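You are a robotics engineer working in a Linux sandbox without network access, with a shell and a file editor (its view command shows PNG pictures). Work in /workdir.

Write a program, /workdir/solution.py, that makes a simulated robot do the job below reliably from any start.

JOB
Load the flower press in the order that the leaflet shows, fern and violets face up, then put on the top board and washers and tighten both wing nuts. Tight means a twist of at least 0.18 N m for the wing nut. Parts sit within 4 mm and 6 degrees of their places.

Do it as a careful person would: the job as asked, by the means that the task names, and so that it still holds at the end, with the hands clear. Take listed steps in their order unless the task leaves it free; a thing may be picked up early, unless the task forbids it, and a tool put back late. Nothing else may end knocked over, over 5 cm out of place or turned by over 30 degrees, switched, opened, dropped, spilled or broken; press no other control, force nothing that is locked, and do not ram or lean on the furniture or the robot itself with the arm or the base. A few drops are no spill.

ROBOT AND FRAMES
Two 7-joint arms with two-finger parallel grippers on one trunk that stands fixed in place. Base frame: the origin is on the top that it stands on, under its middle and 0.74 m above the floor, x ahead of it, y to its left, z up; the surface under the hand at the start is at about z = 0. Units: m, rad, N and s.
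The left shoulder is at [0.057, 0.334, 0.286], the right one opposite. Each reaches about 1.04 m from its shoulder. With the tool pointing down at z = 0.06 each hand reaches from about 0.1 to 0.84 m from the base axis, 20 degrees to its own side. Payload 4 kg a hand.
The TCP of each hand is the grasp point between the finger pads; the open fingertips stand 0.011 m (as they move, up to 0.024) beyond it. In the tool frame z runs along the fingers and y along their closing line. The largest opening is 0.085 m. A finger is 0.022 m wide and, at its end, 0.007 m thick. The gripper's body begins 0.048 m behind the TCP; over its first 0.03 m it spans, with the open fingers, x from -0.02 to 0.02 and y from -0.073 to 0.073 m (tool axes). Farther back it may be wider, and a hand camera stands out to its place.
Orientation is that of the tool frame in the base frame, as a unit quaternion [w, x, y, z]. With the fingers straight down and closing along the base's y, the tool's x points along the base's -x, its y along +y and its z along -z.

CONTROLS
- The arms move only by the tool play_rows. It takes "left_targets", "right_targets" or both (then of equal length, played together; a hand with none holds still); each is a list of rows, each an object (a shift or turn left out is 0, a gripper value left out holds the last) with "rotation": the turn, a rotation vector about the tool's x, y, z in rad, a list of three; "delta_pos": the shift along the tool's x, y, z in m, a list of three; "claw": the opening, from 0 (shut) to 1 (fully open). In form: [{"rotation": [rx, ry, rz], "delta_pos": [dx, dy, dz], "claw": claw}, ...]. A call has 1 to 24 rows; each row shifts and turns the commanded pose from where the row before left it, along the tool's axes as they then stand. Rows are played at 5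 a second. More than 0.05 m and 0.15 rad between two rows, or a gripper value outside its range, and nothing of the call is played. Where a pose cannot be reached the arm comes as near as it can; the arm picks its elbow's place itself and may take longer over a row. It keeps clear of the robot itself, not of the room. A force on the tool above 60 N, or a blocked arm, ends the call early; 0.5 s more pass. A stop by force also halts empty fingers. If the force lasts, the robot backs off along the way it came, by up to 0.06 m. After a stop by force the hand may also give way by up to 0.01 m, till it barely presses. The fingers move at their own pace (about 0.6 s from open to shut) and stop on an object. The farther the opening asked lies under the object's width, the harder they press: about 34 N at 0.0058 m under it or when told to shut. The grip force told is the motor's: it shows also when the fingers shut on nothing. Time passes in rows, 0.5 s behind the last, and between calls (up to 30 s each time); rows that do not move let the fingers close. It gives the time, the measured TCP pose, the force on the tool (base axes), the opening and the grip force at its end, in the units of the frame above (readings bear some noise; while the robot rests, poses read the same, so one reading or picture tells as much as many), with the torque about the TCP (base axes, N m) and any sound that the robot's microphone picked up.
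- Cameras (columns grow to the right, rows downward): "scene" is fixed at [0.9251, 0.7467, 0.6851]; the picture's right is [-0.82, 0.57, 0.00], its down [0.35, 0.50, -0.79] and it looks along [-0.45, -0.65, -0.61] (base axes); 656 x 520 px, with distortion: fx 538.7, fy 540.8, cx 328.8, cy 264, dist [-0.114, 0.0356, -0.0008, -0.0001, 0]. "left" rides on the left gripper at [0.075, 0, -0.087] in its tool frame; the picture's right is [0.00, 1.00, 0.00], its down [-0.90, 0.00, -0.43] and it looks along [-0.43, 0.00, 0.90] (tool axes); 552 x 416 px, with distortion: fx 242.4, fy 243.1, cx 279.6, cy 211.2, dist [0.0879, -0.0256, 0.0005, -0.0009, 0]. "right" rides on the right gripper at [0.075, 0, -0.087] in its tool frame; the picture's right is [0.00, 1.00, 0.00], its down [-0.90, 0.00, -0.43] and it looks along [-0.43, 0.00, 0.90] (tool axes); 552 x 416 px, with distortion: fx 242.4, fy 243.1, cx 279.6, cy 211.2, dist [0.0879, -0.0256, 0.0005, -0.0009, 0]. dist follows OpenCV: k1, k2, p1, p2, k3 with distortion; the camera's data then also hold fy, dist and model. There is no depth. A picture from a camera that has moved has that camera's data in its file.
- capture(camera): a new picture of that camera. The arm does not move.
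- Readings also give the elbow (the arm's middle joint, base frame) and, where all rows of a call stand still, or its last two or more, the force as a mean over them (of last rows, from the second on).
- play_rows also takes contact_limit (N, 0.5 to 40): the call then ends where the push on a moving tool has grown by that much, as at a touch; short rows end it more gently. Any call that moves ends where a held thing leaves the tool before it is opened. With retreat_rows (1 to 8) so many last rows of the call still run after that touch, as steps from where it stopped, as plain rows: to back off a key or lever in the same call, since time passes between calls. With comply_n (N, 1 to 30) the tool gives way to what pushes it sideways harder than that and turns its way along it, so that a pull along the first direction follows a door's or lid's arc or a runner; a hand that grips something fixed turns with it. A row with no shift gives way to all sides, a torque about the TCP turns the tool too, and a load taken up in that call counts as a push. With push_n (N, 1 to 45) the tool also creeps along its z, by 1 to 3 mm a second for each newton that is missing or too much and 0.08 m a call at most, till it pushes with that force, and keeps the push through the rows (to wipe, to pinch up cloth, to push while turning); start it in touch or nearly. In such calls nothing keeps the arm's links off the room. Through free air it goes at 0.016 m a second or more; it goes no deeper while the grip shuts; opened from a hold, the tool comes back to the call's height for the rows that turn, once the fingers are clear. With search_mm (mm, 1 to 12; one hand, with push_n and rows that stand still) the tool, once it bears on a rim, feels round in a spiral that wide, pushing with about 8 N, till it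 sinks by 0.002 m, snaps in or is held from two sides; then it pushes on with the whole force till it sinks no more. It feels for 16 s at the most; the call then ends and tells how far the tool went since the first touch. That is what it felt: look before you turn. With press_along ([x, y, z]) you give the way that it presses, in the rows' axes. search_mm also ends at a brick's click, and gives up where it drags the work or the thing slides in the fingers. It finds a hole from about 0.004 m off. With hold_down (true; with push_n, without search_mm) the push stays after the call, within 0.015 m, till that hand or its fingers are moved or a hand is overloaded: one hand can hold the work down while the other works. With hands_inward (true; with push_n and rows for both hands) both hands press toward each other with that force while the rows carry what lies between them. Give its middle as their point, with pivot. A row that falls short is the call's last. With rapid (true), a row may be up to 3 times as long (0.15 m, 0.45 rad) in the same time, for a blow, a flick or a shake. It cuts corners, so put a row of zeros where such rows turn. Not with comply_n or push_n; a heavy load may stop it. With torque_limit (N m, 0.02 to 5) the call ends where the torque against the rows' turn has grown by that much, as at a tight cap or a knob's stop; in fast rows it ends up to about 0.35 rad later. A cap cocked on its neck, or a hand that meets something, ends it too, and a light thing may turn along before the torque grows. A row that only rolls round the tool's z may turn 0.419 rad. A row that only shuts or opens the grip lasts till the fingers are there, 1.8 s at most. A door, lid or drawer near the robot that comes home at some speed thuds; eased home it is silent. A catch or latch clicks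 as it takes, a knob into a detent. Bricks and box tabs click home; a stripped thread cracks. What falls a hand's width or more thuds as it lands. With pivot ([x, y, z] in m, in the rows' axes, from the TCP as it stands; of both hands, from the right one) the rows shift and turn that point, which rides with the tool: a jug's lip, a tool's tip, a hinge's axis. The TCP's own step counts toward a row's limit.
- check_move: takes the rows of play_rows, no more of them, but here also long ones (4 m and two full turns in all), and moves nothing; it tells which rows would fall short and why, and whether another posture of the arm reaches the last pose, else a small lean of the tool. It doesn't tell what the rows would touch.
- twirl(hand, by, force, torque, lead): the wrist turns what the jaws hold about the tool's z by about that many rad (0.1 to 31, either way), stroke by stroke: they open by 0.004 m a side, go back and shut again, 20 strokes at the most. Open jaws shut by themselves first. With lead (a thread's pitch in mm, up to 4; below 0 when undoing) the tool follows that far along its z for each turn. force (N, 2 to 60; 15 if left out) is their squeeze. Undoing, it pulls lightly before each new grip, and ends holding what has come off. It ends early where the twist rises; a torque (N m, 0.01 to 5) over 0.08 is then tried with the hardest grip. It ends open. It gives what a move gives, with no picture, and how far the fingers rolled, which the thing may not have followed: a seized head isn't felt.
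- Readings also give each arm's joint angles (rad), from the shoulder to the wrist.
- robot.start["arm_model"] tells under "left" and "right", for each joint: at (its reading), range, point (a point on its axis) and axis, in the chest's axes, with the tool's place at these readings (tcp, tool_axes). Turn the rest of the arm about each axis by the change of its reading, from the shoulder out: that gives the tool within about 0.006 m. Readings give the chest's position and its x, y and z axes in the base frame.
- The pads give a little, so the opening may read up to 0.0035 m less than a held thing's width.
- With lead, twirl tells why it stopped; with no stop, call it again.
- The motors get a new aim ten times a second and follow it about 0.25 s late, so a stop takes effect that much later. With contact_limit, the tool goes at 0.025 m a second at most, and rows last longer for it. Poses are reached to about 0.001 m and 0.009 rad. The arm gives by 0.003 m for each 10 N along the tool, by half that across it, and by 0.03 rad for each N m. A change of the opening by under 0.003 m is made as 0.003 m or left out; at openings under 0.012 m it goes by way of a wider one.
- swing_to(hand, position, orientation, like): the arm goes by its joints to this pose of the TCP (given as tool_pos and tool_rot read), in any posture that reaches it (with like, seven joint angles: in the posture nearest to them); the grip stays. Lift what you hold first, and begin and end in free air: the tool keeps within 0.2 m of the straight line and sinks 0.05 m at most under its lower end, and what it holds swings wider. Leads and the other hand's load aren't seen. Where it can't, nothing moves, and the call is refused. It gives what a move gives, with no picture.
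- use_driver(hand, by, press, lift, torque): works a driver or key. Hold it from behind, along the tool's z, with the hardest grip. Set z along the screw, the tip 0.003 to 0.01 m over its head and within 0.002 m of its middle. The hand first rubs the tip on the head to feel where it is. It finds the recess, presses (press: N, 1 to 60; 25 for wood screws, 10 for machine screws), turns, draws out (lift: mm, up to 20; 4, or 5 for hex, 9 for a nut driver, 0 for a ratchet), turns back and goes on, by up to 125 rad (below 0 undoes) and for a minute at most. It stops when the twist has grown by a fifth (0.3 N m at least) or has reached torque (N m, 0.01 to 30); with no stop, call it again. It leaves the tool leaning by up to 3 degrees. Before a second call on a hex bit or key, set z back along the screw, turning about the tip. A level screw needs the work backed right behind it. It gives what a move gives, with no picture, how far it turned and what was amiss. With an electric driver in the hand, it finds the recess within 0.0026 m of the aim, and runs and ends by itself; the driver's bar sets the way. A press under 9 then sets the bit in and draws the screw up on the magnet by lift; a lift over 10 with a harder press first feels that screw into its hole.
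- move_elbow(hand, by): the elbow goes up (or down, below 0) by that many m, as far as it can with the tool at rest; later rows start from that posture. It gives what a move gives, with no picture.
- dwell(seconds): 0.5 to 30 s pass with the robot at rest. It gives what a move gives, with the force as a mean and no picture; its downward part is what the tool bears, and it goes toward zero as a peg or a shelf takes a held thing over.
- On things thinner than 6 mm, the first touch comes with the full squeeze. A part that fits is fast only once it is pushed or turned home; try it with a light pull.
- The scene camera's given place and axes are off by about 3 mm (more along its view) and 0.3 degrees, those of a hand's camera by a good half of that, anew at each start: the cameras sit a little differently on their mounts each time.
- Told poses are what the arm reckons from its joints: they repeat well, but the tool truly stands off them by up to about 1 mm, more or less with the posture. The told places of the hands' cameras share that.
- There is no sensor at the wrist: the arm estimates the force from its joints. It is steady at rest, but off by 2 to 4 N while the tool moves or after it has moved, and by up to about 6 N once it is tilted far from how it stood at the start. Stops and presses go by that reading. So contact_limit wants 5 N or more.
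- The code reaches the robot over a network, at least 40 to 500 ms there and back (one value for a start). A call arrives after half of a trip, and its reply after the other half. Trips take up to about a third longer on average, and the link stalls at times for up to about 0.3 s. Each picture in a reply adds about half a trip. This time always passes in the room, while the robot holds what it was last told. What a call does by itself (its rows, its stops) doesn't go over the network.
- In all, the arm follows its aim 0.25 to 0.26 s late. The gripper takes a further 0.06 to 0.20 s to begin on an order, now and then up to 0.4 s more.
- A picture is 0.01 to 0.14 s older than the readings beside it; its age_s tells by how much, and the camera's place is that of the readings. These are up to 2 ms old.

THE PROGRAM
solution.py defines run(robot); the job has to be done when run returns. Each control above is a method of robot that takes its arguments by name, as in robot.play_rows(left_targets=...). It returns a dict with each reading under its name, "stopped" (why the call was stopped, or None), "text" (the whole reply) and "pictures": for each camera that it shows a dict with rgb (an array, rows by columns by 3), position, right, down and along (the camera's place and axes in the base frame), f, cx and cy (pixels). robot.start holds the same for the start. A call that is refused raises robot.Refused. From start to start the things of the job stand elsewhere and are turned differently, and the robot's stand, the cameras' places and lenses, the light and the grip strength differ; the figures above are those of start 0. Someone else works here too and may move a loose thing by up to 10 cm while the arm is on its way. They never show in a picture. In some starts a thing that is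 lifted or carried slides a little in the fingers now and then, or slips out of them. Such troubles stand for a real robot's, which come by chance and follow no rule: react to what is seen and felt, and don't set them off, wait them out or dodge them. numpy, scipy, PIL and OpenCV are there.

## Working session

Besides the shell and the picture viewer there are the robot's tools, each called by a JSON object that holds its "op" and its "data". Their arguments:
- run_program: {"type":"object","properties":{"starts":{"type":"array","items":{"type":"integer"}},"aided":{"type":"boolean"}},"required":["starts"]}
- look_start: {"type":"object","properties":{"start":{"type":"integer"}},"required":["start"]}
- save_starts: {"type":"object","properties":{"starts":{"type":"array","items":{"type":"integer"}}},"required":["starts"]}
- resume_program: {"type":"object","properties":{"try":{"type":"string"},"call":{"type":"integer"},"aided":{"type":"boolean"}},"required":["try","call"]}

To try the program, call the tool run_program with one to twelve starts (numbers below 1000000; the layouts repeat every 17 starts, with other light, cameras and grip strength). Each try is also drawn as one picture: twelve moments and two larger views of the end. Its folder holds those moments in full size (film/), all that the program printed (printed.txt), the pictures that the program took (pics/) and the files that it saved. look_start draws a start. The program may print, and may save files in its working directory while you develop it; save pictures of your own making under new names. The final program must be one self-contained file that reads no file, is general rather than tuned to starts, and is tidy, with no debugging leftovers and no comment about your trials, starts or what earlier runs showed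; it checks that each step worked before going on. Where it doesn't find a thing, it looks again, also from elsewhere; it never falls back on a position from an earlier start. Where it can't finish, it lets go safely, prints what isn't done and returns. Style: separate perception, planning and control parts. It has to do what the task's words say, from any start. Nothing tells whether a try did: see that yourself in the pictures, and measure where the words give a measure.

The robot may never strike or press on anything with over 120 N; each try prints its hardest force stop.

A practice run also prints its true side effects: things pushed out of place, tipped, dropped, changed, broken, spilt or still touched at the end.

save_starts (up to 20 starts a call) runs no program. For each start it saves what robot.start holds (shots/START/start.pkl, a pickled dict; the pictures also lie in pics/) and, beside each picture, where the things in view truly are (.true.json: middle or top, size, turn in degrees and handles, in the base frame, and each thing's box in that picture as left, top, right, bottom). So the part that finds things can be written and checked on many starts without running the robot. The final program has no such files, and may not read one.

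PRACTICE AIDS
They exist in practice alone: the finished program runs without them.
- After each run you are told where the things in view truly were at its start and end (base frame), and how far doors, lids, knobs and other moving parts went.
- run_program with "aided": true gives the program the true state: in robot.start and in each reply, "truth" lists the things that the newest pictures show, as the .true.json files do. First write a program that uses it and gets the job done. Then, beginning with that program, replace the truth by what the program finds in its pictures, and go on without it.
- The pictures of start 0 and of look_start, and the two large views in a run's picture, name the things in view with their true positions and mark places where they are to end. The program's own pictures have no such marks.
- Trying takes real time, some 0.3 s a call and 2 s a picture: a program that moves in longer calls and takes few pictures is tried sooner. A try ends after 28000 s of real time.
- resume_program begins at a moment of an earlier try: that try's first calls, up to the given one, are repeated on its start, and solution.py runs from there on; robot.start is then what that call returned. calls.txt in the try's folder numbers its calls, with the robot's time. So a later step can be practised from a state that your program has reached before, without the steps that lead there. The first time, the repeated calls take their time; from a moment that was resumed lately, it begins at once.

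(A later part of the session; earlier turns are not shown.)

```bash
cd /workdir && cat src/00_common.py src/30_control.py src/42_job.py
```

```text
"""Load a flower press as its leaflet shows and tighten both wing nuts.

The file has four parts: perception (pictures to poses), planning (reach, clearance, routes and
grasps), control (arm motions) and the job, which strings them together and checks every step.

Lengths are in metres and angles in radians. A tool pose is the vector (x, y, z, yaw, pitch, roll):
with all angles zero the fingers point straight down and the hand's camera is on the robot's side of
them; a positive pitch lifts that camera.
"""
import copy
import itertools
from contextlib import suppress
from dataclasses import dataclass, field
from functools import cache, cached_property

import cv2
import numpy as np
from scipy import ndimage
from scipy.optimize import least_squares, linear_sum_assignment, minimize
from scipy.spatial.transform import Rotation

# ======================================================================================
# Dimensions and small helpers
# ======================================================================================

BASE_SIZE = (0.196, 0.076, 0.020)
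STUD_OFFSET = 0.072                 # from the middle of the press to each stud
STUD_RADIUS, STUD_TOP = 0.003, 0.064
RACK_SIZE = (0.260, 0.316, 0.006)   # the plate; its rails run along the second axis
RAIL_TOP, RAIL_WIDTH, RAIL_SPACING = 0.014, 0.010, 0.090
RAILS_MIDDLE = 0.026                # from the middle of the plate
LEAFLET_WIDTH, LEAFLET_LENGTH, LEAFLET_LEAN = 0.42, 0.305, np.radians(30)
LAYER_SIZE = {"vent card": (0.172, 0.050, 0.003),
              "fern blotter": (0.172, 0.050, 0.002),
              "violet blotter": (0.172, 0.050, 0.002),
              "cover blotter": (0.172, 0.050, 0.002),
              "top board": (0.196, 0.054, 0.012)}
LAYER_COUNT = {"vent card": 3, "cover blotter": 2, "fern blotter": 1, "violet blotter": 1, "top board": 1}
SETTLING = 0.0001                   # a stacked layer adds this much less than its thickness
FULL_STACK = sum((LAYER_SIZE[kind][2] - SETTLING) * count for kind, count in LAYER_COUNT.items())
WASHER_RADIUS, WASHER_BORE, WASHER_THICKNESS = 0.009, 0.0033, 0.0016
HUB_RADIUS, HUB_HEIGHT, NUT_BORE = 0.007, 0.010, 0.003
NUT_SPAN, NUT_HEIGHT, WING_THICKNESS = 0.036, 0.019, 0.003
WING_OUTLINE = np.array([(5.7, 1.8), (12.2, 4.3), (18.0, 12.0), (17.8, 17.0), (14.3, 19.0),
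                         (9.3, 16.2), (5.7, 9.7)]) / 1000     # (out from the axis, up from the foot)
WING_TIP_HEIGHT = 0.0145            # middle of the flat on a wing's tip
FREE_RUN = 0.007                    # a nut slides this far onto its stud before the thread takes
THREAD_PITCH = 0.001

SIDES = {"left": 1, "right": -1}
MAX_GAP = 0.085
PAD_HALF_WIDTH = 0.011
CAMERA_OFFSET = np.array([0.0751, 0.0, -0.0875])
CAMERA_AXIS = np.array([-0.4302, 0.0, 0.9027])
UP = np.array([0.0, 0.0, 1.0])


class Trouble(Exception):
    """A step did not work out; the caller may look again and retry it."""


def wrap(angle, period=2 * np.pi):
    return (angle + period / 2) % period - period / 2


def unit(vector):
    return vector / np.maximum(np.linalg.norm(vector, axis=-1, keepdims=True), 1e-12)


def heading(angle):
    return np.array([np.cos(angle), np.sin(angle), 0.0])


def turn(rotation_vector):
    return cv2.Rodrigues(np.asarray(rotation_vector, float))[0]


def turn_z(angle):
    c, s = np.cos(angle), np.sin(angle)
    return np.array([[c, -s, 0.0], [s, c, 0.0], [0.0, 0.0, 1.0]])


def tool_axes(pose):
    """The tool's x, y and z as columns, for one pose or for an array of poses."""
    return Rotation.from_euler("ZYX", np.asarray(pose, float)[..., 3:] + [0, np.pi, 0]).as_matrix()


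def tool_pose(position, axes, near_yaw=0.0):
    """The inverse of tool_axes, with the yaw on the branch nearest to near_yaw."""
    yaw, pitch, roll = Rotation.from_matrix(axes @ np.diag([-1.0, 1.0, -1.0])).as_euler("ZYX")
    return np.array([*position, near_yaw + wrap(yaw - near_yaw), pitch, -roll])


def shifted(pose, shift):
    return np.concatenate([pose[:3] + shift, pose[3:]])


def raised(pose, height):
    return shifted(pose, height * UP)


def fingertip_depth(gap):
    """How far the fingertips stand beyond the TCP at this opening."""
    return np.interp(gap, [0.0, 0.017, 0.036, 0.050, 0.064, 0.075, 0.085],
                     [0.0240, 0.0242, 0.0229, 0.0210, 0.0178, 0.0145, 0.0108])


@dataclass(eq=False)
class Body:
    """The pose of a thing: a point of it and its axes (as columns)."""
    position: np.ndarray
    axes: np.ndarray
    kind: str = ""
    score: float = 0.0

    @classmethod
    def level(cls, x, y, z, yaw, kind="", score=0.0):
        return cls(np.array([x, y, z], float), turn_z(yaw), kind, score)

    @property
    def yaw(self):
        return np.arctan2(self.axes[1, 0], self.axes[0, 0])

    @property
    def tilt(self):
        return np.arccos(np.clip(self.axes[2, 2], -1, 1))

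    def to_world(self, points):
        return self.position + np.asarray(points, float) @ self.axes.T

    def to_local(self, points):
        return (np.asarray(points, float) - self.position) @ self.axes

    def moved(self, shift, rotation_vector):
        """This pose after a shift and a turn, both given in its own axes."""
        return Body(self.to_world(shift), self.axes @ turn(rotation_vector), self.kind, self.score)

    def seen_from(self, frame):
        return Body(frame.to_local(self.position), frame.axes.T @ self.axes, self.kind, self.score)

    def carried_by(self, frame):
        return Body(frame.to_world(self.position), frame.axes @ self.axes, self.kind, self.score)


TOOL_IN_CAMERA = Body(np.zeros(3), np.eye(3)).seen_from(
    Body(CAMERA_OFFSET, np.column_stack([[0, 1, 0], np.cross(CAMERA_AXIS, [0, 1, 0]), CAMERA_AXIS])))


def tool_frame(pose):
    return Body(np.array(pose[:3]), tool_axes(pose))


def pose_for(held, target):
    """The tool pose that brings a held thing, given in tool axes, to target."""
    axes = target.axes @ held.axes.T
    return tool_pose(target.position - axes @ held.position, axes)


# ======================================================================================
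# Control: the arms
# ======================================================================================

MAX_ROWS = 24
TOUCH_FORCE = 7.0
PARK_BEARING, PARK_DISTANCE = 0.8, 0.38


class NoWay(Trouble):
    """The arm cannot get to a pose; it has not moved."""


def rows_along(poses):
    """Rows for play_rows that lead through these poses."""
    axes = tool_axes(poses)
    return [{"delta_pos": (axes[i].T @ (poses[i + 1, :3] - poses[i, :3])).tolist(),
             "rotation": Rotation.from_matrix(axes[i].T @ axes[i + 1]).as_rotvec().tolist()}
            for i in range(len(poses) - 1)]


class Arm:
    """One arm with its camera. Rows are relative to the commanded pose, so that pose is tracked here."""

    def __init__(self, robot, name, readings, layout):
        self.robot, self.name, self.readings, self.layout = robot, name, readings, layout
        self.side = SIDES[name]
        self.offset = np.zeros(3)       # from the tool's readings to where its camera's told place puts it
        self.command = np.zeros(6)
        self.command = self.pose
        self.mount = np.zeros(6)        # how the camera sits off its told place
        self.held = None                # what the fingers hold, in tool axes
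        self.parked = False
        self.other = None

    def reading(self, name):
        return self.readings[f"{self.name}_{name}"]

    @property
    def pose(self):
        w, x, y, z = self.reading("tool_rot")
        axes = Rotation.from_quat([x, y, z, w]).as_matrix()
        return tool_pose(self.reading("tool_pos") + self.offset, axes, self.command[3])

    @property
    def frame(self):
        return tool_frame(self.pose)

    @property
    def gap(self):
        return self.reading("finger_gap")

    @property
    def roll(self):
        return np.pi - self.reading("joint angles")[6]

    def capsules(self):
        """The arm as it stands, for the other arm to keep clear of."""
        frame, root, spheres = self.frame, shoulder(self.side), hand_spheres(self.gap)[:-4]
        elbow, wrist = np.array(self.reading("elbow")), frame.to_world([0, 0, -HAND_LENGTH])
        links = [(root * [1, 1, 0], root, 0.048), (root, elbow, 0.047), (elbow, wrist, 0.047),
                 (wrist, frame.to_world([0, 0, -0.17]), 0.047)]
        return links + [(at, at, radius) for at, radius in zip(frame.to_world(spheres[:, :3]), spheres[:, 3])]

    def planner(self, gap=None, alone=False):
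        """A planner for this arm; alone, it assumes that the other arm gets out of the way."""
        others = self.other.capsules()
        load = LAYER_SIZE[self.held.kind][0] / 2 if self.held and self.held.kind in LAYER_SIZE else 0.0
        return Planner(self.side, self.layout, others[:1] if alone else others, gap or self.gap, load)

    def look(self):
        view = View(self.robot.capture(camera=self.name)["pictures"][self.name])
        view.tool = TOOL_IN_CAMERA.carried_by(view.camera)
        correction = 0.5 * (view.tool.position - self.pose[:3])
        self.offset, self.command = self.offset + correction, shifted(self.command, correction)
        view.camera = view.camera.moved(self.mount[:3], self.mount[3:])
        return view.behind(*(view.tool.to_world(part) for part in finger_parts(self.gap)))

    def call(self, control, **arguments):
        try:
            reply = getattr(self.robot, control)(**arguments)
        except self.robot.Refused as refusal:
            raise NoWay(f"the {self.name} arm refused {control}: {refusal}") from refusal
        self.readings.update(reply)
        if self.held and "left the tool" in (reply["stopped"] or ""):
            kind, self.held, self.command = self.held.kind, None, self.pose
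            raise Trouble(f"the {kind} slipped out of the {self.name} hand")
        return reply

    def play(self, rows, **options):
        return self.call("play_rows", **{f"{self.name}_targets": rows}, **options)

    def move(self, waypoints, gap=None, step=ROW_SHIFT, **options):
        """Moves along straight legs. Returns why the move was stopped, or None."""
        self.parked = False
        poses = path_poses([self.command, *waypoints], step)
        if len(poses) == 1:
            poses = np.array([self.command, waypoints[-1]])
        rows = rows_along(poses)
        if gap is not None:
            rows[0]["claw"] = gap / MAX_GAP
        for first in range(0, len(rows), MAX_ROWS):
            stopped = self.play(rows[first:first + MAX_ROWS], **options)["stopped"]
            self.command = poses[min(first + MAX_ROWS, len(rows))].copy()
            error = self.pose - self.command
            if stopped or np.linalg.norm(error[:3]) > 0.012 or np.abs(error[3:]).max() > 0.06:
                self.command = self.pose
                return stopped or "it fell short"
        self.command += error * np.repeat([0.9 if np.linalg.norm(error[:3]) > 0.0015 else 0.3, 0.3], 3)
        return None

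    def near(self, pose):
        """The same pose with its yaw on the hand's present turn."""
        return np.array([*pose[:3], self.command[3] + wrap(pose[3] - self.command[3]), *pose[4:]])

    def go(self, *poses, gap=None, **options):
        """Goes straight through these nearby poses."""
        stopped = self.move([self.near(pose) for pose in poses], gap, **options)
        if stopped:
            raise Trouble(f"the {self.name} arm was stopped: {stopped}")

    def rise(self, height, gap=None):
        self.go(raised(self.command, height), gap=gap)

    def settle(self, pose):
        """Goes to a nearby pose as exactly as the arm can."""
        for _ in range(3):
            self.go(pose)
            error = self.pose - self.near(pose)
            if np.linalg.norm(error[:2]) < 0.0005 and abs(error[3]) < 0.006:
                break

    def lower(self, pose, step=0.005):
        """Goes down to a nearby pose, but stops at a touch. Returns how far above that pose it is."""
        self.move([self.near(pose)], step=step, contact_limit=TOUCH_FORCE)
        return self.pose[2] - pose[2]

    def can_follow(self, waypoints):
        """Asks the robot whether the arm would get along this way."""
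        coarseness = max(1.0, path_rows([self.command, *waypoints]) / 18)
        poses = path_poses([self.command, *waypoints], ROW_SHIFT * coarseness, ROW_TURN * coarseness)
        return len(poses) == 1 or "every row is in reach" in self.robot.check_move(
            **{f"{self.name}_targets": rows_along(poses)})["text"]

    def travel(self, goal, gap=None):
        """Goes to goal by a free way."""
        self.lift_elbow()
        planner = self.planner(max(self.gap, gap or 0.0))
        for waypoints in itertools.islice(planner.routes(self.command, self.roll, goal), 6):
            if self.can_follow(waypoints):
                stopped = self.move(waypoints, gap)
                if stopped:
                    raise Trouble(f"the {self.name} arm was stopped: {stopped}")
                return
        raise NoWay(f"the {self.name} arm finds no free way")

    def lift_elbow(self):
        """Brings a sagging elbow back up, where the planner takes it to be."""
        sag = reference_posture(self.side, self.pose[None])[0][0, 2] - self.reading("elbow")[2]
        if sag > 0.06 and self.pose[2] > 0.08:
            self.call("move_elbow", hand=self.name, by=float(sag - 0.01))
            self.command = self.pose

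    def park(self):
        """Takes the hand up and aside, out of the other hand's way and of the scene camera's view."""
        if self.parked:
            return
        bearing = self.side * PARK_BEARING
        place = (shoulder(self.side) + PARK_DISTANCE * heading(bearing)) * [1, 1, 0] + HIGH_TRAVEL * UP
        for roll in (np.clip(self.roll, 2.0, 2 * np.pi - 2.0), np.pi, self.roll):
            try:
                self.travel(np.array([*place, bearing + self.side * roll, 0, 0]))
                self.parked = True
                return
            except NoWay:
                continue
        raise NoWay(f"the {self.name} arm cannot get out of the way")

    def set_gap(self, gap):
        self.play([{"claw": gap / MAX_GAP}])

    def close_on(self, grasp):
        """Goes down to a grasp from just above it and shuts the fingers."""
        pose = grasp.pose
        self.go(raised(pose, 0.022), gap=grasp.opening)
        self.settle(raised(pose, 0.022))
        blocked = self.lower(raised(pose, 0.003 * grasp.feel)) > 0.003
        if grasp.feel and not blocked:
            retracted = (fingertip_depth(grasp.width) - fingertip_depth(self.gap)) * np.cos(pose[4])
            height = self.lower(raised(pose, -retracted - 0.004), step=0.0012) - 0.004
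            pose = raised(pose, np.clip(height, -0.002, 0.003))
            self.rise(0.008)
            self.settle(raised(pose, 0.003))
            self.go(pose)
        if not blocked:
            self.play([{"claw": 0.0}])
            self.play([{}, {}])
        if blocked or abs(self.gap - grasp.width) > 0.004:
            self.set_gap(grasp.opening)
            self.rise(0.05)
            raise Trouble("the fingers met something" if blocked else "the fingers did not shut on it squarely")

    def let_go(self, spare=0.014):
        self.held = None
        self.set_gap(min(MAX_GAP, self.gap + spare))
        self.play([{}])


@dataclass(eq=False)
class Option:
    """One way to do a step. It begins at the first of the free poses and goes on to those at the work."""
    arm: Arm
    free: list
    work: list = field(default_factory=list)
    cost: float = 0.0
    gap: float = None
    detail: object = None


def ranked(options, together=False, keep_off=()):
    """Yields the options that the arms can do, the best first."""
    @cache
    def planner(arm, gap):
        made = arm.planner(gap, alone=not together)
        made.other_arm += keep_off
        return made

    def price(option):
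        arm = option.arm
        poses = option.free + option.work
        reach = reference_posture(arm.side, poses[-1][None])[2][0]
        return (option.cost + planner(arm, option.gap).effort(arm.command, arm.roll, option.free or poses[:1])
                + 400 * max(0.0, reach - 0.66, 0.32 - reach) + 15 * (arm.parked and not arm.other.parked))

    for option in sorted(options, key=price):
        checks = planner(option.arm, option.gap)
        if all(checks.allows(np.array(poses), poses is option.work) for poses in (option.free, option.work) if poses):
            yield option


def begin(options, together=False):
    """Takes an arm to the beginning of the first of these options that it can get to, and returns that one.

    The other arm is parked first, unless the two are to work together.
    """
    for option in itertools.islice(options, 10):
        try:
            if not together:
                option.arm.other.park()
            option.arm.travel(option.free[0], option.gap)
            return option
        except NoWay:
            continue
    raise NoWay("no arm can get there")


# ======================================================================================
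# The job: its steps in order
# ======================================================================================

ATTEMPTS = 3


class Job:
    def __init__(self, robot):
        self.layout = Layout(floor=LEAFLET_LENGTH * np.cos(LEAFLET_LEAN) + 0.01)
        readings = dict(robot.start)
        self.arms = [Arm(robot, name, readings, self.layout) for name in SIDES]
        self.arms[0].other, self.arms[1].other = self.arms[::-1]
        self.scout = Scout(robot, self.arms, self.layout)
        self.hands = Hands(self.arms, self.layout, self.scout)

    def prepare(self):
        for arm in self.arms:
            arm.rise(HIGH_TRAVEL - arm.command[2])
        order = self.scout.survey()
        for arm in self.arms:
            self.scout.calibrate(arm)
        return order

    def take(self, places, take_at):
        for place in places:
            with suppress(NotThere):
                return take_at(place)
        raise Trouble("it is nowhere to be seen")

    def load_layer(self, again, kind):
        layout, scout = self.layout, self.scout
        if again and scout.note_stacked(scout.locate_press(), kind):
            return
        busy = min(self.arms, key=lambda arm: arm.parked)
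        known = sorted((layer for layer in layout.layers if layer.kind == kind),
                       key=lambda layer: np.linalg.norm(layer.position - shoulder(busy.side)))
        arm = self.take(itertools.chain(known, scout.search_layer(kind, busy.command[:3])), self.hands.take_layer)
        self.hands.place_layer(arm)
        if not scout.note_stacked(arm.look(), kind):
            raise Trouble(f"the {kind} does not lie flat on the stack")

    def put_on_stud(self, again, kind, filled):
        hands = self.hands
        if again:
            view = self.scout.locate_press()
            landed = {end for end in {0, 1} - filled if hands.seen_on_stud(view, kind, end)}
            if landed:
                return filled.update(landed)
        near = min(self.arms, key=lambda arm: arm.parked).command[:3]
        for _ in range(4):
            arm = self.take(self.scout.search_brass(kind, near), lambda spot: hands.take_brass(spot, kind))
            if kind == "washer" or abs(upright_pitch(arm.held)) < 0.4:
                break
            hands.put_aside(arm)
            near = self.scout.brass[-1].position
        else:
            raise Trouble("the wing nut does not stand up")
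        studs = studs_of(self.layout.press)
        end = min({0, 1} - filled, key=lambda end: np.linalg.norm(studs[end] - shoulder(arm.side)))
        hands.place_brass(arm, end)
        if not hands.seen_on_stud(arm.look(), kind, end):
            raise Trouble(f"the {kind} is not on its stud")
        filled.add(end)

    def tighten(self, again, end):
        studs = studs_of(self.layout.press)
        worker = max(self.arms, key=lambda arm: (studs[end] - studs[1 - end]) @ unit(shoulder(arm.side) - studs[end]))
        self.hands.hold_press(worker.other, end)
        self.hands.grip_nut_on_stud(worker, end)
        self.hands.turn_tight(worker)
        worker.rise(0.06)
        worker.park()
        worker.other.let_go(0.02)
        worker.other.rise(0.08)

    def recover(self):
        """Empties the hands and lifts them clear."""
        for arm in sorted(self.arms, key=lambda arm: -arm.command[2]):
            if not arm.held and arm.reading("finger_force") > 5:
                arm.let_go()
            if arm.command[2] < 0.1:
                arm.rise(TRAVEL_HEIGHT - arm.command[2])
        for arm in self.arms:
            if arm.held:
                self.hands.put_aside(arm)

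    def persist(self, step, *arguments):
        """Does a step, and after a trouble does it again from empty hands."""
        for attempt in range(ATTEMPTS):
            try:
                self.recover()
                return step(attempt > 0, *arguments)
            except Trouble as trouble:
                print(f"Trouble: {trouble}.")
        raise Trouble("it did not work")

    def do(self):
        for kind in self.prepare():
            self.persist(self.load_layer, kind)
        self.scout.survey_racks()
        for kind in ("washer", "wing nut"):
            filled = set()
            while len(filled) < 2:
                self.persist(self.put_on_stud, kind, filled)
        for end in (0, 1):
            self.persist(self.tighten, end)
        for arm in self.arms:
            arm.park()


def run(robot):
    Job(robot).do()
```

{"op": "run_program", "data": {"starts": [5,3,0,8], "aided": true}}

```text
start 5: the program ran to its end; ended at 639 s after 500 calls; force stops 0; side effects: none; picture: runs/014_start5/film.png
truly, at the start (base frame, m): press base middle [0.418, -0.006, 0.032], turned 112.0 degrees; vent card middle [0.353, -0.261, 0.016], turned 43.0 degrees; fern blotter middle [0.599, 0.203, 0.015], turned 48.0 degrees; cover blotter middle [0.242, -0.141, 0.015], turned 43.0 degrees; vent card middle [0.186, -0.08, 0.016], turned 43.0 degrees; violet blotter middle [0.298, -0.201, 0.015], turned 43.0 degrees; cover blotter middle [0.722, 0.094, 0.015], turned 48.0 degrees; vent card middle [0.66, 0.149, 0.016], turned 48.0 degrees; top board middle [0.538, 0.258, 0.02], turned 48.0 degrees; washer middle [0.144, -0.233, 0.015], turned 43.0 degrees; washer middle [0.689, 0.303, 0.015], turned 48.0 degrees; wing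 nut middle [0.199, -0.291, 0.016], turned 133.0 degrees; wing nut middle [0.749, 0.249, 0.016], turned 138.0 degrees; right sheet rack middle [0.647, 0.195, 0.009], turned 48.0 degrees; flower press leaflet middle [0.227, 0.2, 0.133], turned 42.0 degrees; left sheet rack middle [0.251, -0.188, 0.009], turned 43.0 degrees
truly, at the end (base frame, m): press base middle [0.418, -0.006, 0.032], turned 112.0 degrees; vent card middle [0.419, -0.007, 0.035], turned 112.0 degrees; fern blotter middle [0.419, -0.006, 0.024], turned -68.0 degrees; cover blotter middle [0.419, -0.006, 0.026], turned 112.0 degrees; vent card middle [0.419, -0.007, 0.021], turned 112.0 degrees; violet blotter middle [0.419, -0.006, 0.031], turned 112.0 degrees; cover blotter middle [0.419, -0.006, 0.032], turned 112.0 degrees; vent card middle [0.42, -0.007, 0.028], turned -68.0 degrees; top board middle [0.419, -0.006, 0.042], turned -68.0 degrees; washer middle [0.445, -0.073, 0.049], turned -3.0 degrees; washer middle [0.391, 0.061, 0.049], turned -55.0 degrees; wing nut middle [0.445, -0.073, 0.066], turned -148.0 degrees; wing nut middle [0.391, 0.061, 0.066], turned 24.0 degrees; left sheet rack middle [0.25, -0.188, 0.009], turned 43.0 degrees; flower press leaflet middle [0.227, 0.2, 0.133], turned 42.0 degrees; right sheet rack middle [0.647, 0.195, 0.009], turned 48.0 degrees
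Trouble: the washer cannot be taken as it lies.
Trouble: the wing nut is not on its stud.
Trouble: the press does not stay in its place.
Trouble: the press does not stay in its place.
Trouble: the press does not stay in its place.
991, in do
    self.persist(self.tighten, end)
    ~~~~~~~~~~~~^^^^^^^^^^^^^^^^^^^
  File "solution.py", line 1980, in persist
    raise Trouble("it did not work")
<run_path>.Trouble: it did not work

robot time 638.2 cpu 27 pics 119

start 3: the program ran to its end; ended at 419 s after 325 calls; force stops 0; side effects: none; picture: runs/014_start3/film.png
truly, at the start (base frame, m): press base middle [0.45, -0.02, 0.032], turned 90.0 degrees; vent card middle [0.598, -0.289, 0.016], turned 80.0 degrees; fern blotter middle [0.431, 0.245, 0.015], turned 96.0 degrees; cover blotter middle [0.437, -0.26, 0.015], turned 80.0 degrees; vent card middle [0.356, -0.246, 0.016], turned 80.0 degrees; violet blotter middle [0.518, -0.274, 0.015], turned 80.0 degrees; cover blotter middle [0.595, 0.263, 0.015], turned 96.0 degrees; vent card middle [0.513, 0.254, 0.016], turned 96.0 degrees; top board middle [0.35, 0.237, 0.02], turned 96.0 degrees; washer middle [0.414, -0.392, 0.015], turned 80.0 degrees; washer middle [0.418, 0.379, 0.015], turned 96.0 degrees; wing nut middle [0.515, -0.401, 0.013], turned 78.0 degrees; wing nut middle [0.497, 0.387, 0.016], turned -174.0 degrees; right sheet rack middle [0.469, 0.276, 0.009], turned 96.0 degrees; left sheet rack middle [0.473, -0.293, 0.009], turned 80.0 degrees; flower press leaflet middle [0.17, -0.014, 0.133], turned 92.0 degrees
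truly, at the end (base frame, m): press base middle [0.45, -0.02, 0.032], turned 90.0 degrees; fern blotter middle [0.451, -0.02, 0.024], turned 90.0 degrees; vent card middle [0.45, -0.019, 0.021], turned -90.0 degrees; vent card middle [0.451, -0.021, 0.028], turned 90.0 degrees; top board middle [0.45, -0.019, 0.042], turned 90.0 degrees; washer middle [0.451, -0.092, 0.049], turned 171.0 degrees; washer middle [0.45, 0.052, 0.049], turned 28.0 degrees; wing nut middle [0.515, -0.403, 0.013], turned 78.0 degrees; wing nut middle [0.497, 0.387, 0.016], turned -174.0 degrees; left sheet rack middle [0.473, -0.293, 0.009], turned 80.0 degrees
Trouble: no arm can get there.
Trouble: no arm can get there.
Trouble: no arm can get there.
t(self.put_on_stud, kind, filled)
    ~~~~~~~~~~~~^^^^^^^^^^^^^^^^^^^^^^^^^^^^^^^^
  File "solution.py", line 1980, in persist
    raise Trouble("it did not work")
<run_path>.Trouble: it did not work

robot time 418.8 cpu 17 pics 70

start 0: the program ran to its end; ended at 223 s after 170 calls; force stops 0; side effects: none; picture: runs/014_start0/film.png
truly, at the start (base frame, m): press base middle [0.45, 0.08, 0.032], turned 90.0 degrees; vent card middle [0.584, -0.146, 0.016], turned 92.0 degrees; fern blotter middle [0.439, 0.335, 0.015], turned 97.0 degrees; cover blotter middle [0.42, -0.152, 0.015], turned 92.0 degrees; vent card middle [0.338, -0.156, 0.016], turned 92.0 degrees; violet blotter middle [0.502, -0.149, 0.015], turned 92.0 degrees; cover blotter middle [0.601, 0.356, 0.015], turned 97.0 degrees; vent card middle [0.52, 0.345, 0.016], turned 97.0 degrees; top board middle [0.357, 0.324, 0.02], turned 97.0 degrees; washer middle [0.426, -0.286, 0.015], turned 92.0 degrees; washer middle [0.422, 0.468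, 0.015], turned 97.0 degrees; wing nut middle [0.496, -0.302, 0.013], turned 64.0 degrees; wing nut middle [0.502, 0.478, 0.016], turned -173.0 degrees; left sheet rack middle [0.462, -0.177, 0.009], turned 92.0 degrees; right sheet rack middle [0.476, 0.366, 0.009], turned 97.0 degrees; flower press leaflet middle [0.175, -0.016, 0.133], turned 92.0 degrees
truly, at the end (base frame, m): press base middle [0.45, 0.08, 0.032], turned 90.0 degrees; vent card middle [0.584, -0.146, 0.016], turned 92.0 degrees; fern blotter middle [0.45, 0.079, 0.024], turned 90.0 degrees; cover blotter middle [0.451, 0.079, 0.028], turned 90.0 degrees; vent card middle [0.451, 0.08, 0.021], turned -90.0 degrees; violet blotter middle [0.45, 0.079, 0.033], turned 90.0 degrees; cover blotter middle [0.436, 0.082, 0.026], turned 78.0 degrees; vent card middle [0.45, 0.081, 0.03], turned 90.0 degrees; top board middle [0.357, 0.324, 0.02], turned 97.0 degrees; washer middle [0.426, -0.286, 0.015], turned 92.0 degrees; washer middle [0.422, 0.468, 0.015], turned 97.0 degrees; wing nut middle [0.497, -0.3, 0.013], turned 64.0 degrees; wing nut middle [0.502, 0.478, 0.016], turned -173.0 degrees
Trouble: the cover blotter slipped out of the left hand.
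Trouble: no arm can get there.
Trouble: no arm can get there.
Trouble: no arm can get there.
do
    self.persist(self.load_layer, kind)
    ~~~~~~~~~~~~^^^^^^^^^^^^^^^^^^^^^^^
  File "solution.py", line 1980, in persist
    raise Trouble("it did not work")
<run_path>.Trouble: it did not work

robot time 222.7 cpu 9 pics 33

start 8: the program ran to its end; ended at 489 s after 447 calls; force stops 0; side effects: none; picture: runs/014_start8/film.png
truly, at the start (base frame, m): press base middle [0.426, -0.018, 0.032], turned 110.0 degrees; vent card middle [0.374, -0.245, 0.016], turned 45.0 degrees; fern blotter middle [0.604, 0.223, 0.015], turned 40.0 degrees; cover blotter middle [0.258, -0.129, 0.015], turned 45.0 degrees; vent card middle [0.2, -0.071, 0.016], turned 45.0 degrees; violet blotter middle [0.316, -0.187, 0.015], turned 45.0 degrees; cover blotter middle [0.71, 0.097, 0.015], turned 40.0 degrees; vent card middle [0.657, 0.16, 0.016], turned 40.0 degrees; top board middle [0.552, 0.286, 0.02], turned 40.0 degrees; washer middle [0.164, -0.225, 0.015], turned 45.0 degrees; washer middle [0.707, 0.308, 0.015], turned 40.0 degrees; wing nut middle [0.215, -0.327, 0.007], turned -93.0 degrees; wing nut middle [0.759, 0.247, 0.016], turned 130.0 degrees; flower press leaflet middle [0.274, 0.24, 0.133], turned 45.0 degrees; left sheet rack middle [0.269, -0.177, 0.009], turned 45.0 degrees; right sheet rack middle [0.651, 0.208, 0.009], turned 40.0 degrees
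truly, at the end (base frame, m): press base middle [0.427, -0.018, 0.032], turned 110.0 degrees; vent card middle [0.427, -0.017, 0.035], turned 110.0 degrees; fern blotter middle [0.427, -0.018, 0.024], turned -70.0 degrees; cover blotter middle [0.427, -0.017, 0.026], turned 110.0 degrees; vent card middle [0.427, -0.019, 0.021], turned -70.0 degrees; violet blotter middle [0.427, -0.017, 0.031], turned 110.0 degrees; cover blotter middle [0.427, -0.017, 0.032], turned 110.0 degrees; vent card middle [0.427, -0.018, 0.028], turned 110.0 degrees; top board middle [0.427, -0.018, 0.042], turned -70.0 degrees; washer middle [0.402, 0.049, 0.049], turned 61.0 degrees; washer middle [0.452, -0.086, 0.049], turned -6.0 degrees; wing nut middle [0.215, -0.327, 0.007], turned -93.0 degrees; wing nut middle [0.402, 0.05, 0.066], turned 18.0 degrees
Trouble: the washer cannot be taken as it lies.
Trouble: the washer cannot be taken as it lies.
Trouble: no arm can get there.
Trouble: the wing nut is not on its stud.
Trouble: the press is not to be seen from close by.
t(self.put_on_stud, kind, filled)
    ~~~~~~~~~~~~^^^^^^^^^^^^^^^^^^^^^^^^^^^^^^^^
  File "solution.py", line 1980, in persist
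    raise Trouble("it did not work")
<run_path>.Trouble: it did not work

robot time 488.9 cpu 27 pics 107
```

```bash
cd /workdir && cat src/40_scout.py src/41_skills.py dev/exp2.py
```

```text
# ======================================================================================
# The job: looking for things
# ======================================================================================

SURVEY_SPOTS = [np.array([x, y, 0.0]) for x in (0.45, 0.2, 0.7) for y in (0.0, 0.32, -0.32)]
ALL_YAWS = np.radians(np.arange(0, 360, 15))


def apart(a, b):
    return np.linalg.norm((a.position - b.position)[:2])


class Scout:
    """Moves the cameras to find things, and keeps the layout up to date."""

    def __init__(self, robot, arms, layout):
        self.robot, self.arms, self.layout = robot, arms, layout
        self.brass = []                 # washers and nuts that still lie about

    def view_of(self, target, distance):
        options = [Option(arm, [viewpoint(target, distance, yaw, pitch)], cost=20 * abs(pitch - 0.3))
                   for arm in self.arms for yaw in ALL_YAWS[::2] for pitch in (0.44, 0.2, -0.1)]
        return begin(ranked(options)).arm.look()

    def overviews(self, near=SURVEY_SPOTS[0]):
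        """Yields pictures of the table: the scene camera's, then the hands' from one place after another."""
        for arm in self.arms:
            arm.park()
        yield View(self.robot.capture(camera="scene")["pictures"]["scene"])
        for spot in sorted(SURVEY_SPOTS, key=lambda spot: np.linalg.norm(spot - near)):
            with suppress(NoWay):
                yield self.view_of(spot, 0.40 + 0.5 * self.layout.floor)

    def survey(self):
        """Finds the leaflet, the racks, the press and the layers. Returns the layers' order."""
        layout, order = self.layout, None
        kinds = [kind for kind, count in LAYER_COUNT.items() for _ in range(count)]
        for view in self.overviews():
            if order is None:
                leaflet = find_leaflet(view)
                if leaflet.score > 0.65:
                    layout.leaflet, layout.floor = leaflet, 0.0
                    reading, doubt = read_leaflet(view, leaflet, kinds)
                    order = reading if doubt < 3.5 else None
            self.note_boxes(view)
            if order and layout.press and len(layout.racks) == 2:
                return order
        raise Trouble("the leaflet, the press or a rack is not to be seen")

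    def note_boxes(self, view):
        layout = self.layout
        for rack in find_boxes(view, layout.leaflet, "rack", RACK_SIZE[2], 2, (*LAYER_SIZE, "wood", "dark")):
            if rack.score > 0.68 and all(apart(rack, known) > 0.2 for known in layout.racks):
                layout.racks.append(fit_box([view], rack))
        if layout.press is None:
            for press in find_boxes(view, layout.leaflet, "press base", BASE_SIZE[2], 3):
                if press.score > 0.68 and not self.rack_under(press):
                    layout.press = fit_box([view], press)
                    break
        for kind, count in LAYER_COUNT.items():
            for layer in find_boxes(view, layout.leaflet, kind, RAIL_TOP + LAYER_SIZE[kind][2], count + 2):
                known = [other for other in layout.layers if other.kind == kind]
                if (layer.score > 0.5 and self.rack_under(layer) and len(known) < count
                        and all(apart(layer, other) > 0.04 for other in layout.layers)):
                    layer = fit_box([view], layer)
                    layout.layers += [layer] if layer.score > 0.4 else []
        for rack in layout.racks:
            if sum(rack.to_local(layer.position)[0] for layer in layout.layers if self.rack_under(layer) is rack) < 0:
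                rack.axes = rack.axes @ turn_z(np.pi)

    def rack_under(self, thing):
        return next((rack for rack in self.layout.racks
                     if (np.abs(rack.to_local(thing.position)[:2]) < np.array(RACK_SIZE[:2]) / 2).all()), None)

    def calibrate(self, arm):
        """Learns how a hand's camera sits, by looking at the press from two opposite sides."""
        for _ in range(3):
            press = self.layout.press
            lookouts = [press_lookout(press, press.yaw + turned) for turned in (0, np.pi)] + cross_lookouts(press)[:2]
            option = begin(ranked([Option(arm, [a, b], cost=30 * np.cos(a[3] - b[3]))
                                   for a, b in itertools.permutations(lookouts, 2)]))
            views = [arm.look()]
            arm.travel(option.free[1])
            views.append(arm.look())
            found = [recognise_box([view], self.layout.leaflet, press, LYING + [0, 0, 0.005, 0, 0, 0]) for view in views]
            if all(found) and apart(*found) < 0.012:
                guess = Body.level(*found[1].position[:2], BASE_SIZE[2], found[1].yaw, press.kind)
                arm.mount = fit_mount(views, guess)
                self.layout.press = fit_box(views, guess)
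                return
            self.search_press()
        raise Trouble("the press base is not to be seen from close by")

    def search_press(self):
        layout = self.layout
        for view in self.overviews(layout.press.position):
            found = find_boxes(view, layout.leaflet, "press base", BASE_SIZE[2], 3, map(material_of, layout.stack))
            found = [press for press in found if press.score > 0.55 and apart(press, layout.press) < 0.15]
            if found:
                layout.press = Body.level(*found[0].position, layout.press.yaw + wrap(found[0].yaw - layout.press.yaw, np.pi),
                                          "press base")
                return
        raise Trouble("the press is not to be seen")

    def measure_press(self, view):
        """Updates the press's place from a view from above. Returns whether the view was good for that."""
        layout, before = self.layout, self.layout.press
        closed = "top board" in layout.stack

        def fitted(guess):
            layout.press = Body.level(*guess.position, before.yaw + wrap(guess.yaw - before.yaw, np.pi), before.kind)
            covered = [corners_of(layout.top_of_press)] * (bool(layout.stack) and not closed)
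            guess = Body(layout.press.position, layout.press.axes, "closed press" if closed else before.kind)
            press = fit_box([view.behind(*covered)], guess, LYING + [0, 0, 0.0005, 0, 0, 0], 0.006)
            layout.press = Body.level(*press.position[:2], BASE_SIZE[2], press.yaw, before.kind, press.score)
            return press.score > 0.6

        if fitted(before):
            return apart(layout.press, before) < 0.004 or fitted(layout.press)
        nearby = find_boxes(view, layout.leaflet, before.kind, BASE_SIZE[2], 2, map(material_of, layout.stack))
        if not any(apart(guess, before) < 0.14 and fitted(guess) for guess in nearby):
            layout.press = before
        return False

    def locate_press(self):
        """Measures the press with an empty hand's camera. Returns the last view."""
        layout = self.layout
        for _ in range(4):
            before = layout.press
            view = begin(ranked([Option(arm, [press_lookout(before, before.yaw + turned)], gap=0.07)
                                 for arm in self.arms for turned in (0, np.pi)])).arm.look()
            if self.measure_press(view):
                return view
            if layout.press is before:
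                self.search_press()
        raise Trouble("the press is not to be seen from close by")

    def note_stacked(self, view, kind):
        """Adds a layer of this kind to the stack if the view shows it lying flat on top. Returns whether it does."""
        layout, press = self.layout, self.layout.press
        layout.stack.append(kind)
        check = has_its_colour if kind == "top board" else lies_at
        if self.measure_press(view) and check(view, layout.top_of_press):
            return True
        layout.stack.pop()
        layout.press = press
        return False

    def pinpoint_stud(self, view, end, has_washer):
        """Corrects the closed press's place by a close view of one stud, or of the washer on it."""
        layout = self.layout
        guess = layout.seat("washer", layout.stack_top, end) if has_washer else layout.seat("stud", STUD_TOP, end)
        patch = Patch(view, middle_of(guess), brass_evidence if has_washer else steel_evidence)
        found = refine_brass([patch], guess, np.array([0.001, 0.001, 0, 0, 0, 0]))
        if found.score > 0.4 and apart(found, guess) < 0.0025:
            layout.press.position = layout.press.position + found.position - guess.position
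        return found

    def search_layer(self, kind, near):
        """Yields places where a layer of this kind may lie, other than in the stack."""
        layout, tried = self.layout, []
        for view in self.overviews(near):
            for layer in find_boxes(view, layout.leaflet, kind, RAIL_TOP, LAYER_COUNT[kind] + 2):
                on_press = apart(layer, layout.press) < 0.03 and abs(wrap(layer.yaw - layout.press.yaw, np.pi)) < 0.2
                stacked = on_press and material_of(kind) in ["wood", *layout.stack][-1:]
                if layer.score > 0.45 and not stacked and all(apart(layer, other) > 0.02 for other in tried):
                    tried.append(layer)
                    yield fit_box([view], layer)

    def note_brass(self, view):
        """Adds the brass things that this view shows away from the press. Returns the new ones."""
        fresh = [spot for spot in find_brass(view, self.layout.leaflet)
                 if spot.score > 0.4 and all(apart(spot, known) > 0.02 for known in self.brass)
                 and min(np.linalg.norm(np.cross(stud - 0.01 * UP - view.eye, unit(spot.position - view.eye)))
                         for stud in studs_of(self.layout.press)) > 0.02
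                 and box_distance(spot.position, self.layout.press, [0.06, 0.03, 0.03]) > 0]
        self.brass += fresh
        return fresh

    def survey_racks(self):
        """Measures the emptied racks from close by and notes the brass parts on and round them."""
        for index, rack in enumerate(self.layout.racks):
            with suppress(NoWay):
                view = self.view_of(rack.to_world([-0.05, 0, 0]), 0.36)
                rack = fit_box([view], rack, reach=0.02)
                if rack.score > 0.4:
                    self.layout.racks[index] = rack
                self.note_brass(view)

    def search_brass(self, kind, near):
        """Yields places where a washer or a wing nut may lie, the likeliest first."""
        def likeliest(spots):
            return sorted(spots, key=lambda spot: (spot.kind != kind) - spot.score + np.linalg.norm(spot.position - near))

        yield from likeliest([spot for spot in self.brass if spot.kind == kind])
        for view in self.overviews(near):
            yield from likeliest(self.note_brass(view))
            yield from likeliest([spot for spot in self.brass if spot.kind == kind])


# ======================================================================================
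# The job: taking things and putting them on the press
# ======================================================================================

HOVER = 0.005                           # between the studs' tips and what is about to go over them
PROBES = [(0, 0), (1.3, 0), (-1.3, 0), (0, 1.1), (0, -1.1), (2.5, 0), (-2.5, 0)]    # millimetres, in tool axes


class NotThere(Trouble):
    """A closer look does not show the thing that was expected."""


class BadGrip(Trouble):
    """A held thing does not sit in the fingers as it should."""


def aligned(a, b, angle):
    return np.abs([wrap(a[3] - b[3]), a[4] - b[4], a[5] - b[5]]).max() < angle


class Hands:
    """The skills: each one looks before it acts and raises Trouble when it does not work out."""

    def __init__(self, arms, layout, scout):
        self.arms, self.layout, self.scout = arms, layout, scout

    def lift(self, arm, thing, grasp):
        arm.close_on(grasp)
        held = thing.seen_from(arm.frame)
        centre = held.position if thing.kind in LAYER_SIZE else held.to_world(
            WING_TIP_HEIGHT * UP if thing.kind == "wing nut" else np.zeros(3))
        held.position = held.position - [0, centre[1], 0]
        if thing.kind == "washer":
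            held = held.moved(np.zeros(3), np.arctan2(*(held.axes.T @ [-1, 0, 0])[1::-1]) * UP)
        arm.held = held
        arm.go(raised(arm.command, 0.02), raised(arm.command, max(0.03, 0.09 - arm.command[2])))

    def take_layer(self, layer):
        """Takes the layer that is thought to lie there. Returns the arm."""
        layout = self.layout
        for _ in range(4):
            options = [Option(arm, [raised(grasp.pose, 0.085)], [grasp.pose], grasp.cost, grasp.opening)
                       for grasp in layer_grasps(layer, layout) for arm in self.arms]
            arm = begin(ranked(options)).arm
            seen = self.measure_layer(arm, layer)
            layout.layers[:] = [other for other in layout.layers if other is not layer] + [seen] * bool(seen)
            if seen is None:
                raise NotThere(f"the {layer.kind} is not where it was")
            layer, grasps = seen, sorted(layer_grasps(seen, layout), key=lambda grasp: grasp.cost)
            for grasp in grasps:
                if (aligned(grasp.pose, arm.command, 0.15) and np.linalg.norm((grasp.pose - arm.command)[:2]) < 0.025
                        and arm.planner(grasp.opening).allows(grasp.pose, at_work=True)):
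                    layout.layers.remove(layer)
                    self.lift(arm, layer, grasp)
                    return arm
        raise Trouble(f"the {layer.kind} cannot be taken as it lies")

    def measure_layer(self, arm, guess):
        views = [arm.look()]
        layer = recognise_box(views, self.layout.leaflet, guess, LYING + [0, 0, 0.004, 0, 0, 0])
        if layer and layer.score > 0.8:
            return layer
        here = arm.command.copy()
        with suppress(NoWay):
            begin(ranked([Option(arm, [shifted(here, side * heading(here[3] + np.pi / 2) + 0.02 * UP)]) for side in (0.07, -0.07)]))
            views.append(arm.look())
            arm.travel(here)
        return recognise_box(views, self.layout.leaflet, layer or guess, ANYHOW)

    def take_brass(self, spot, kind):
        """Takes the washer or nut that is thought to lie there. Returns the arm."""
        part, arm = spot, None
        for _ in range(5):
            if arm is None:
                grasps = [Grasp(np.array([*(middle_of(spot) + 0.015 * UP), yaw, pitch, 0]), 0, 0, 40 * abs(pitch))
                          for yaw in ALL_YAWS for pitch in (0, 0.35, -0.35, 0.7)]
            else:
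                grasps = washer_grasps(part, self.layout) if kind == "washer" else nut_grasps(part, self.layout)
            options = [Option(hand, pair, [grasp.pose, raised(grasp.pose, 0.03)] * (arm is not None),
                              grasp.cost + 2 * rank, 0.065, grasp)
                       for grasp in sorted(grasps, key=lambda grasp: grasp.cost)[:150] for hand in self.arms
                       for rank, pair in enumerate(look_pairs(grasp.pose))]
            best = next(ranked(options), None)
            if (best and best.arm is arm and aligned(best.detail.pose, arm.command, 0.2)
                    and np.linalg.norm(best.free[1][:3] - arm.command[:3]) < 0.03):
                self.scout.brass.remove(part)
                if kind == "washer" and part.position[2] > RACK_SIZE[2] + 0.004:
                    self.layout.pegs.append(part.position + 0.004 * UP)
                self.lift(arm, part, best.detail)
                return arm
            option = begin(ranked(options))
            arm, part = option.arm, self.measure_brass(option.arm, part, option.free[1])
            if part.kind != kind:
                raise NotThere(f"this is no {kind}")
        raise Trouble(f"the {kind} cannot be taken as it lies")

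    def measure_brass(self, arm, guess, second_pose):
        """Looks at a brass part from here and from a second pose, and notes what it is and how it lies."""
        known = self.scout.brass
        known.remove(guess)
        expected = middle_of(guess)
        views = [arm.look()]
        spots = [spot for spot in find_brass(views[0], self.layout.leaflet, expected[2])
                 if spot.score > 0.2 and apart(spot, guess) < 0.13 and all(apart(spot, other) > 0.012 for other in known)]
        if spots:
            found = middle_of(min(spots, key=lambda spot: apart(spot, guess)))
            follow = shifted(second_pose, found - expected)
            if np.linalg.norm(found - expected) > 0.012 and arm.planner().allows(follow):
                second_pose = follow
            arm.go(second_pose)
            part = fit_brass(views + [arm.look()], found)
            if part.score > 0.6:
                known.append(part)
                return part
        raise NotThere("no brass part lies where one was expected")

    def watch_held(self, arm):
        """Looks at what the hand holds and follows a slide. Returns the view, and how far the thing had slid."""
        view, before = arm.look(), arm.held
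        guess = before.carried_by(view.tool)
        if before.kind in LAYER_SIZE:
            thing = fit_box([view], guess, HELD)
            found = thing.score > 0.45
        else:
            patch = Patch(view, middle_of(guess))
            thing = refine_brass([patch], guess, np.array([0.002, 0.002, 0.002, 0.1, 0.1, 0.1]))
            ray = unit(middle_of(guess) - view.eye)
            thing.position = thing.position - ray * (ray @ (middle_of(thing) - middle_of(guess)))
            found = thing.score > 0.5
        if not found:
            raise BadGrip(f"the {before.kind} does not sit in the fingers as it should")
        arm.held = thing.seen_from(view.tool)
        return view.behind(corners_of(thing)), np.linalg.norm(corners_of(thing) - corners_of(guess), axis=1).max()

    def pose_over(self, arm, underside, end, turned):
        return pose_for(arm.held, self.layout.seat(arm.held.kind, underside, end, turned))

    def carry_to_press(self, arm, final_height, end):
        """Measures the press and brings what the hand holds above it. Returns the turn that it will go on with."""
        for _ in range(3):
            press, options = self.layout.press, []
            for turned in np.pi / 2 * np.arange(4):
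                hover, down = (self.pose_over(arm, height, end, turned) for height in (STUD_TOP + HOVER, final_height))
                if abs(wrap(hover[3] - press.yaw, np.pi)) < np.pi / 4:
                    outward = end is not None and heading(hover[3]) @ (hover[:3] - press.position) < 0
                    lookouts = cross_lookouts(press) if end is None else [press_lookout(press, hover[3])]
                    options += [Option(arm, [lookout, raised(hover, 0.025)], [hover, down],
                                       10 * outward + 6 * (rank > 1), detail=turned) for rank, lookout in enumerate(lookouts)]
            turned = begin(ranked(options)).detail
            if self.scout.measure_press(self.watch_held(arm)[0]):
                arm.travel(self.pose_over(arm, STUD_TOP + HOVER + 0.025, end, turned))
                return turned
            if self.layout.press is press:
                break
        raise Trouble("the press is not where it was")

    def thread_on(self, arm, final_height, end, turned):
        """Lowers what the hand holds over the studs, feeling round if it misses, and lets go."""
        for probe in PROBES:
            arm.go(self.pose_over(arm, STUD_TOP + HOVER, end, turned))
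            self.watch_held(arm)
            aside = arm.frame.axes @ [*probe, 0] / 1000
            arm.settle(shifted(self.pose_over(arm, STUD_TOP + HOVER, end, turned), aside))
            went_down = arm.lower(shifted(self.pose_over(arm, final_height, end, turned), aside), step=0.003) < 0.005
            if went_down and (end is None or self.watch_held(arm)[1] < 0.004):
                arm.let_go()
                arm.go(raised(arm.command, 0.03), raised(arm.command, TRAVEL_HEIGHT - arm.command[2]))
                return
            arm.rise(0.016 if went_down else HOVER)
        raise Trouble(f"the {arm.held.kind} does not go over the studs")

    def release_height(self, arm):
        """As low over the stack as the underside of a held thing gets without the fingertips touching."""
        overhang = fingertip_depth(arm.gap) - corners_of(arm.held)[:, 2].max()
        return self.layout.stack_top + 0.001 + (0.0 if arm.held.kind == "top board" else max(overhang, 0.0))

    def place_layer(self, arm):
        turned = self.carry_to_press(arm, self.release_height(arm), None)
        self.thread_on(arm, self.release_height(arm), None, turned)

    def place_brass(self, arm, end):
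        is_nut = arm.held.kind == "wing nut"
        final_height = STUD_TOP - FREE_RUN - 0.002 if is_nut else self.release_height(arm)
        turned = self.carry_to_press(arm, final_height, end)
        self.scout.pinpoint_stud(self.watch_held(arm)[0], end, is_nut)
        self.thread_on(arm, final_height, end, turned)

    def seen_on_stud(self, view, kind, end):
        """The washer or the nut on a stud, if this view shows it there; else None."""
        if kind == "washer":
            guesses = [self.layout.seat(kind, self.layout.stack_top, end)]
        else:
            guesses = [self.layout.seat(kind, height, end, turned) for turned in ALL_YAWS[:12]
                       for height in (STUD_TOP - FREE_RUN - 0.001, self.layout.stack_top + WASHER_THICKNESS + 0.001)]
        patch = Patch(view, middle_of(guesses[0]))
        guess = max(guesses, key=patch.support)
        part = refine_brass([patch], guess, np.array([0.0005, 0.0005, 0.002, 0, 0, 0.2 * (kind != "washer")]))
        wings = part.to_world([[side * 0.014, 0, 0.012] for side in (1, -1)])
        has_wings = kind == "washer" or patch.evidence_at(wings).min() > 0
        return part if part.score > 0.45 and has_wings and np.linalg.norm(part.position - guess.position) < 0.004 else None

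    def put_aside(self, arm):
        """Sets what the hand holds down on a rack; a nut upright, or so that the next grasp can do that."""
        with suppress(BadGrip):
            self.watch_held(arm)
        others = [part.position for part in self.scout.brass]
        ways = (nut_set_downs(arm.held, arm.gap, self.layout, others) if arm.held.kind == "wing nut"
                else flat_set_downs(arm.held, self.layout, others))
        self.set_down(arm, begin(ranked([Option(arm, [raised(pose, 0.06)], [pose], cost) for cost, pose in ways])).work[0])

    def set_down(self, arm, pose):
        arm.go(raised(pose, 0.02))
        arm.lower(raised(pose, -0.001), step=0.002)
        thing = arm.held.carried_by(arm.frame)
        (self.layout.layers if thing.kind in LAYER_SIZE else self.scout.brass).append(thing)
        arm.let_go()
        arm.go(raised(arm.command, 0.03), raised(arm.command, 0.07))

    def hold_press(self, holder, end):
        """Holds the press by its top board, at the far end from this stud."""
        layout = self.layout
        for _ in range(3):
            stud = studs_of(layout.press)[end]
            options = [Option(holder, [press_lookout(layout.press, grasp.pose[3])], [raised(grasp.pose, 0.05), grasp.pose],
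                              grasp.cost, grasp.opening, index)
                       for index, grasp in enumerate(holding_grasps(layout, stud))]
            sweep = turning_sweep(holder.other.side, stud)
            options = [option for option in ranked(options)
                       if next(ranked([Option(holder, [], option.work[1:], gap=option.gap)], keep_off=sweep), None)]
            index = begin(iter(options)).detail
            if self.scout.measure_press(holder.look()):
                grasp = holding_grasps(layout, studs_of(layout.press)[end])[index]
                holder.travel(raised(grasp.pose, 0.05))
                holder.close_on(grasp)
                return
        raise Trouble("the press does not stay in its place")

    def grip_nut_on_stud(self, worker, end):
        layout = self.layout
        stud = studs_of(layout.press)[end]
        options = [Option(worker, [np.array([*stud[:2], 0.135, yaw, 0, 0])], gap=0.06) for yaw in ALL_YAWS[::3]]
        begin(ranked(options, together=True), together=True)
        nut = self.seen_on_stud(worker.look(), "wing nut", end)
        if nut is None:
            raise NotThere("the wing nut is not on its stud")
        nut = layout.seat(nut.kind, nut.position[2], end, nut.yaw - layout.press.yaw)
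        grasps = [Grasp(np.array([*nut.to_world((WING_TIP_HEIGHT + fingertip_depth(NUT_SPAN) - 0.007) * UP),
                                  nut.yaw + side * np.pi / 2, 0, 0]), NUT_SPAN, NUT_SPAN + 0.012) for side in (1, -1)]
        options = [Option(worker, [raised(grasp.pose, 0.035)], [grasp.pose], gap=grasp.opening, detail=grasp) for grasp in grasps]
        worker.close_on(begin(ranked(options, together=True), together=True).detail)

def turn_tight(self,worker):
    h=worker.other
    def rep(tag): T(tag,'z',worker.pose[2],'yaw',round(worker.pose[3],3),'gap',worker.gap,'Tq',worker.reading('wrist_torque'),'hold F',h.reading('wrist_force'),h.reading('wrist_torque'))
    rep('start')
    for k in range(4):
        r=worker.call('twirl',hand=worker.name,by=31,force=15,torque=0.25,lead=1.0); worker.command=worker.pose; rep('twirl')
        T([k for k in r if not k.startswith(('left','right','chest'))], r['text'].replace('\n',' | ')[:700])
        worker.look()
        if r['stopped'] or 'twist' in r['text'].replace('no twist',''): break
Hands.turn_tight=turn_tight
```

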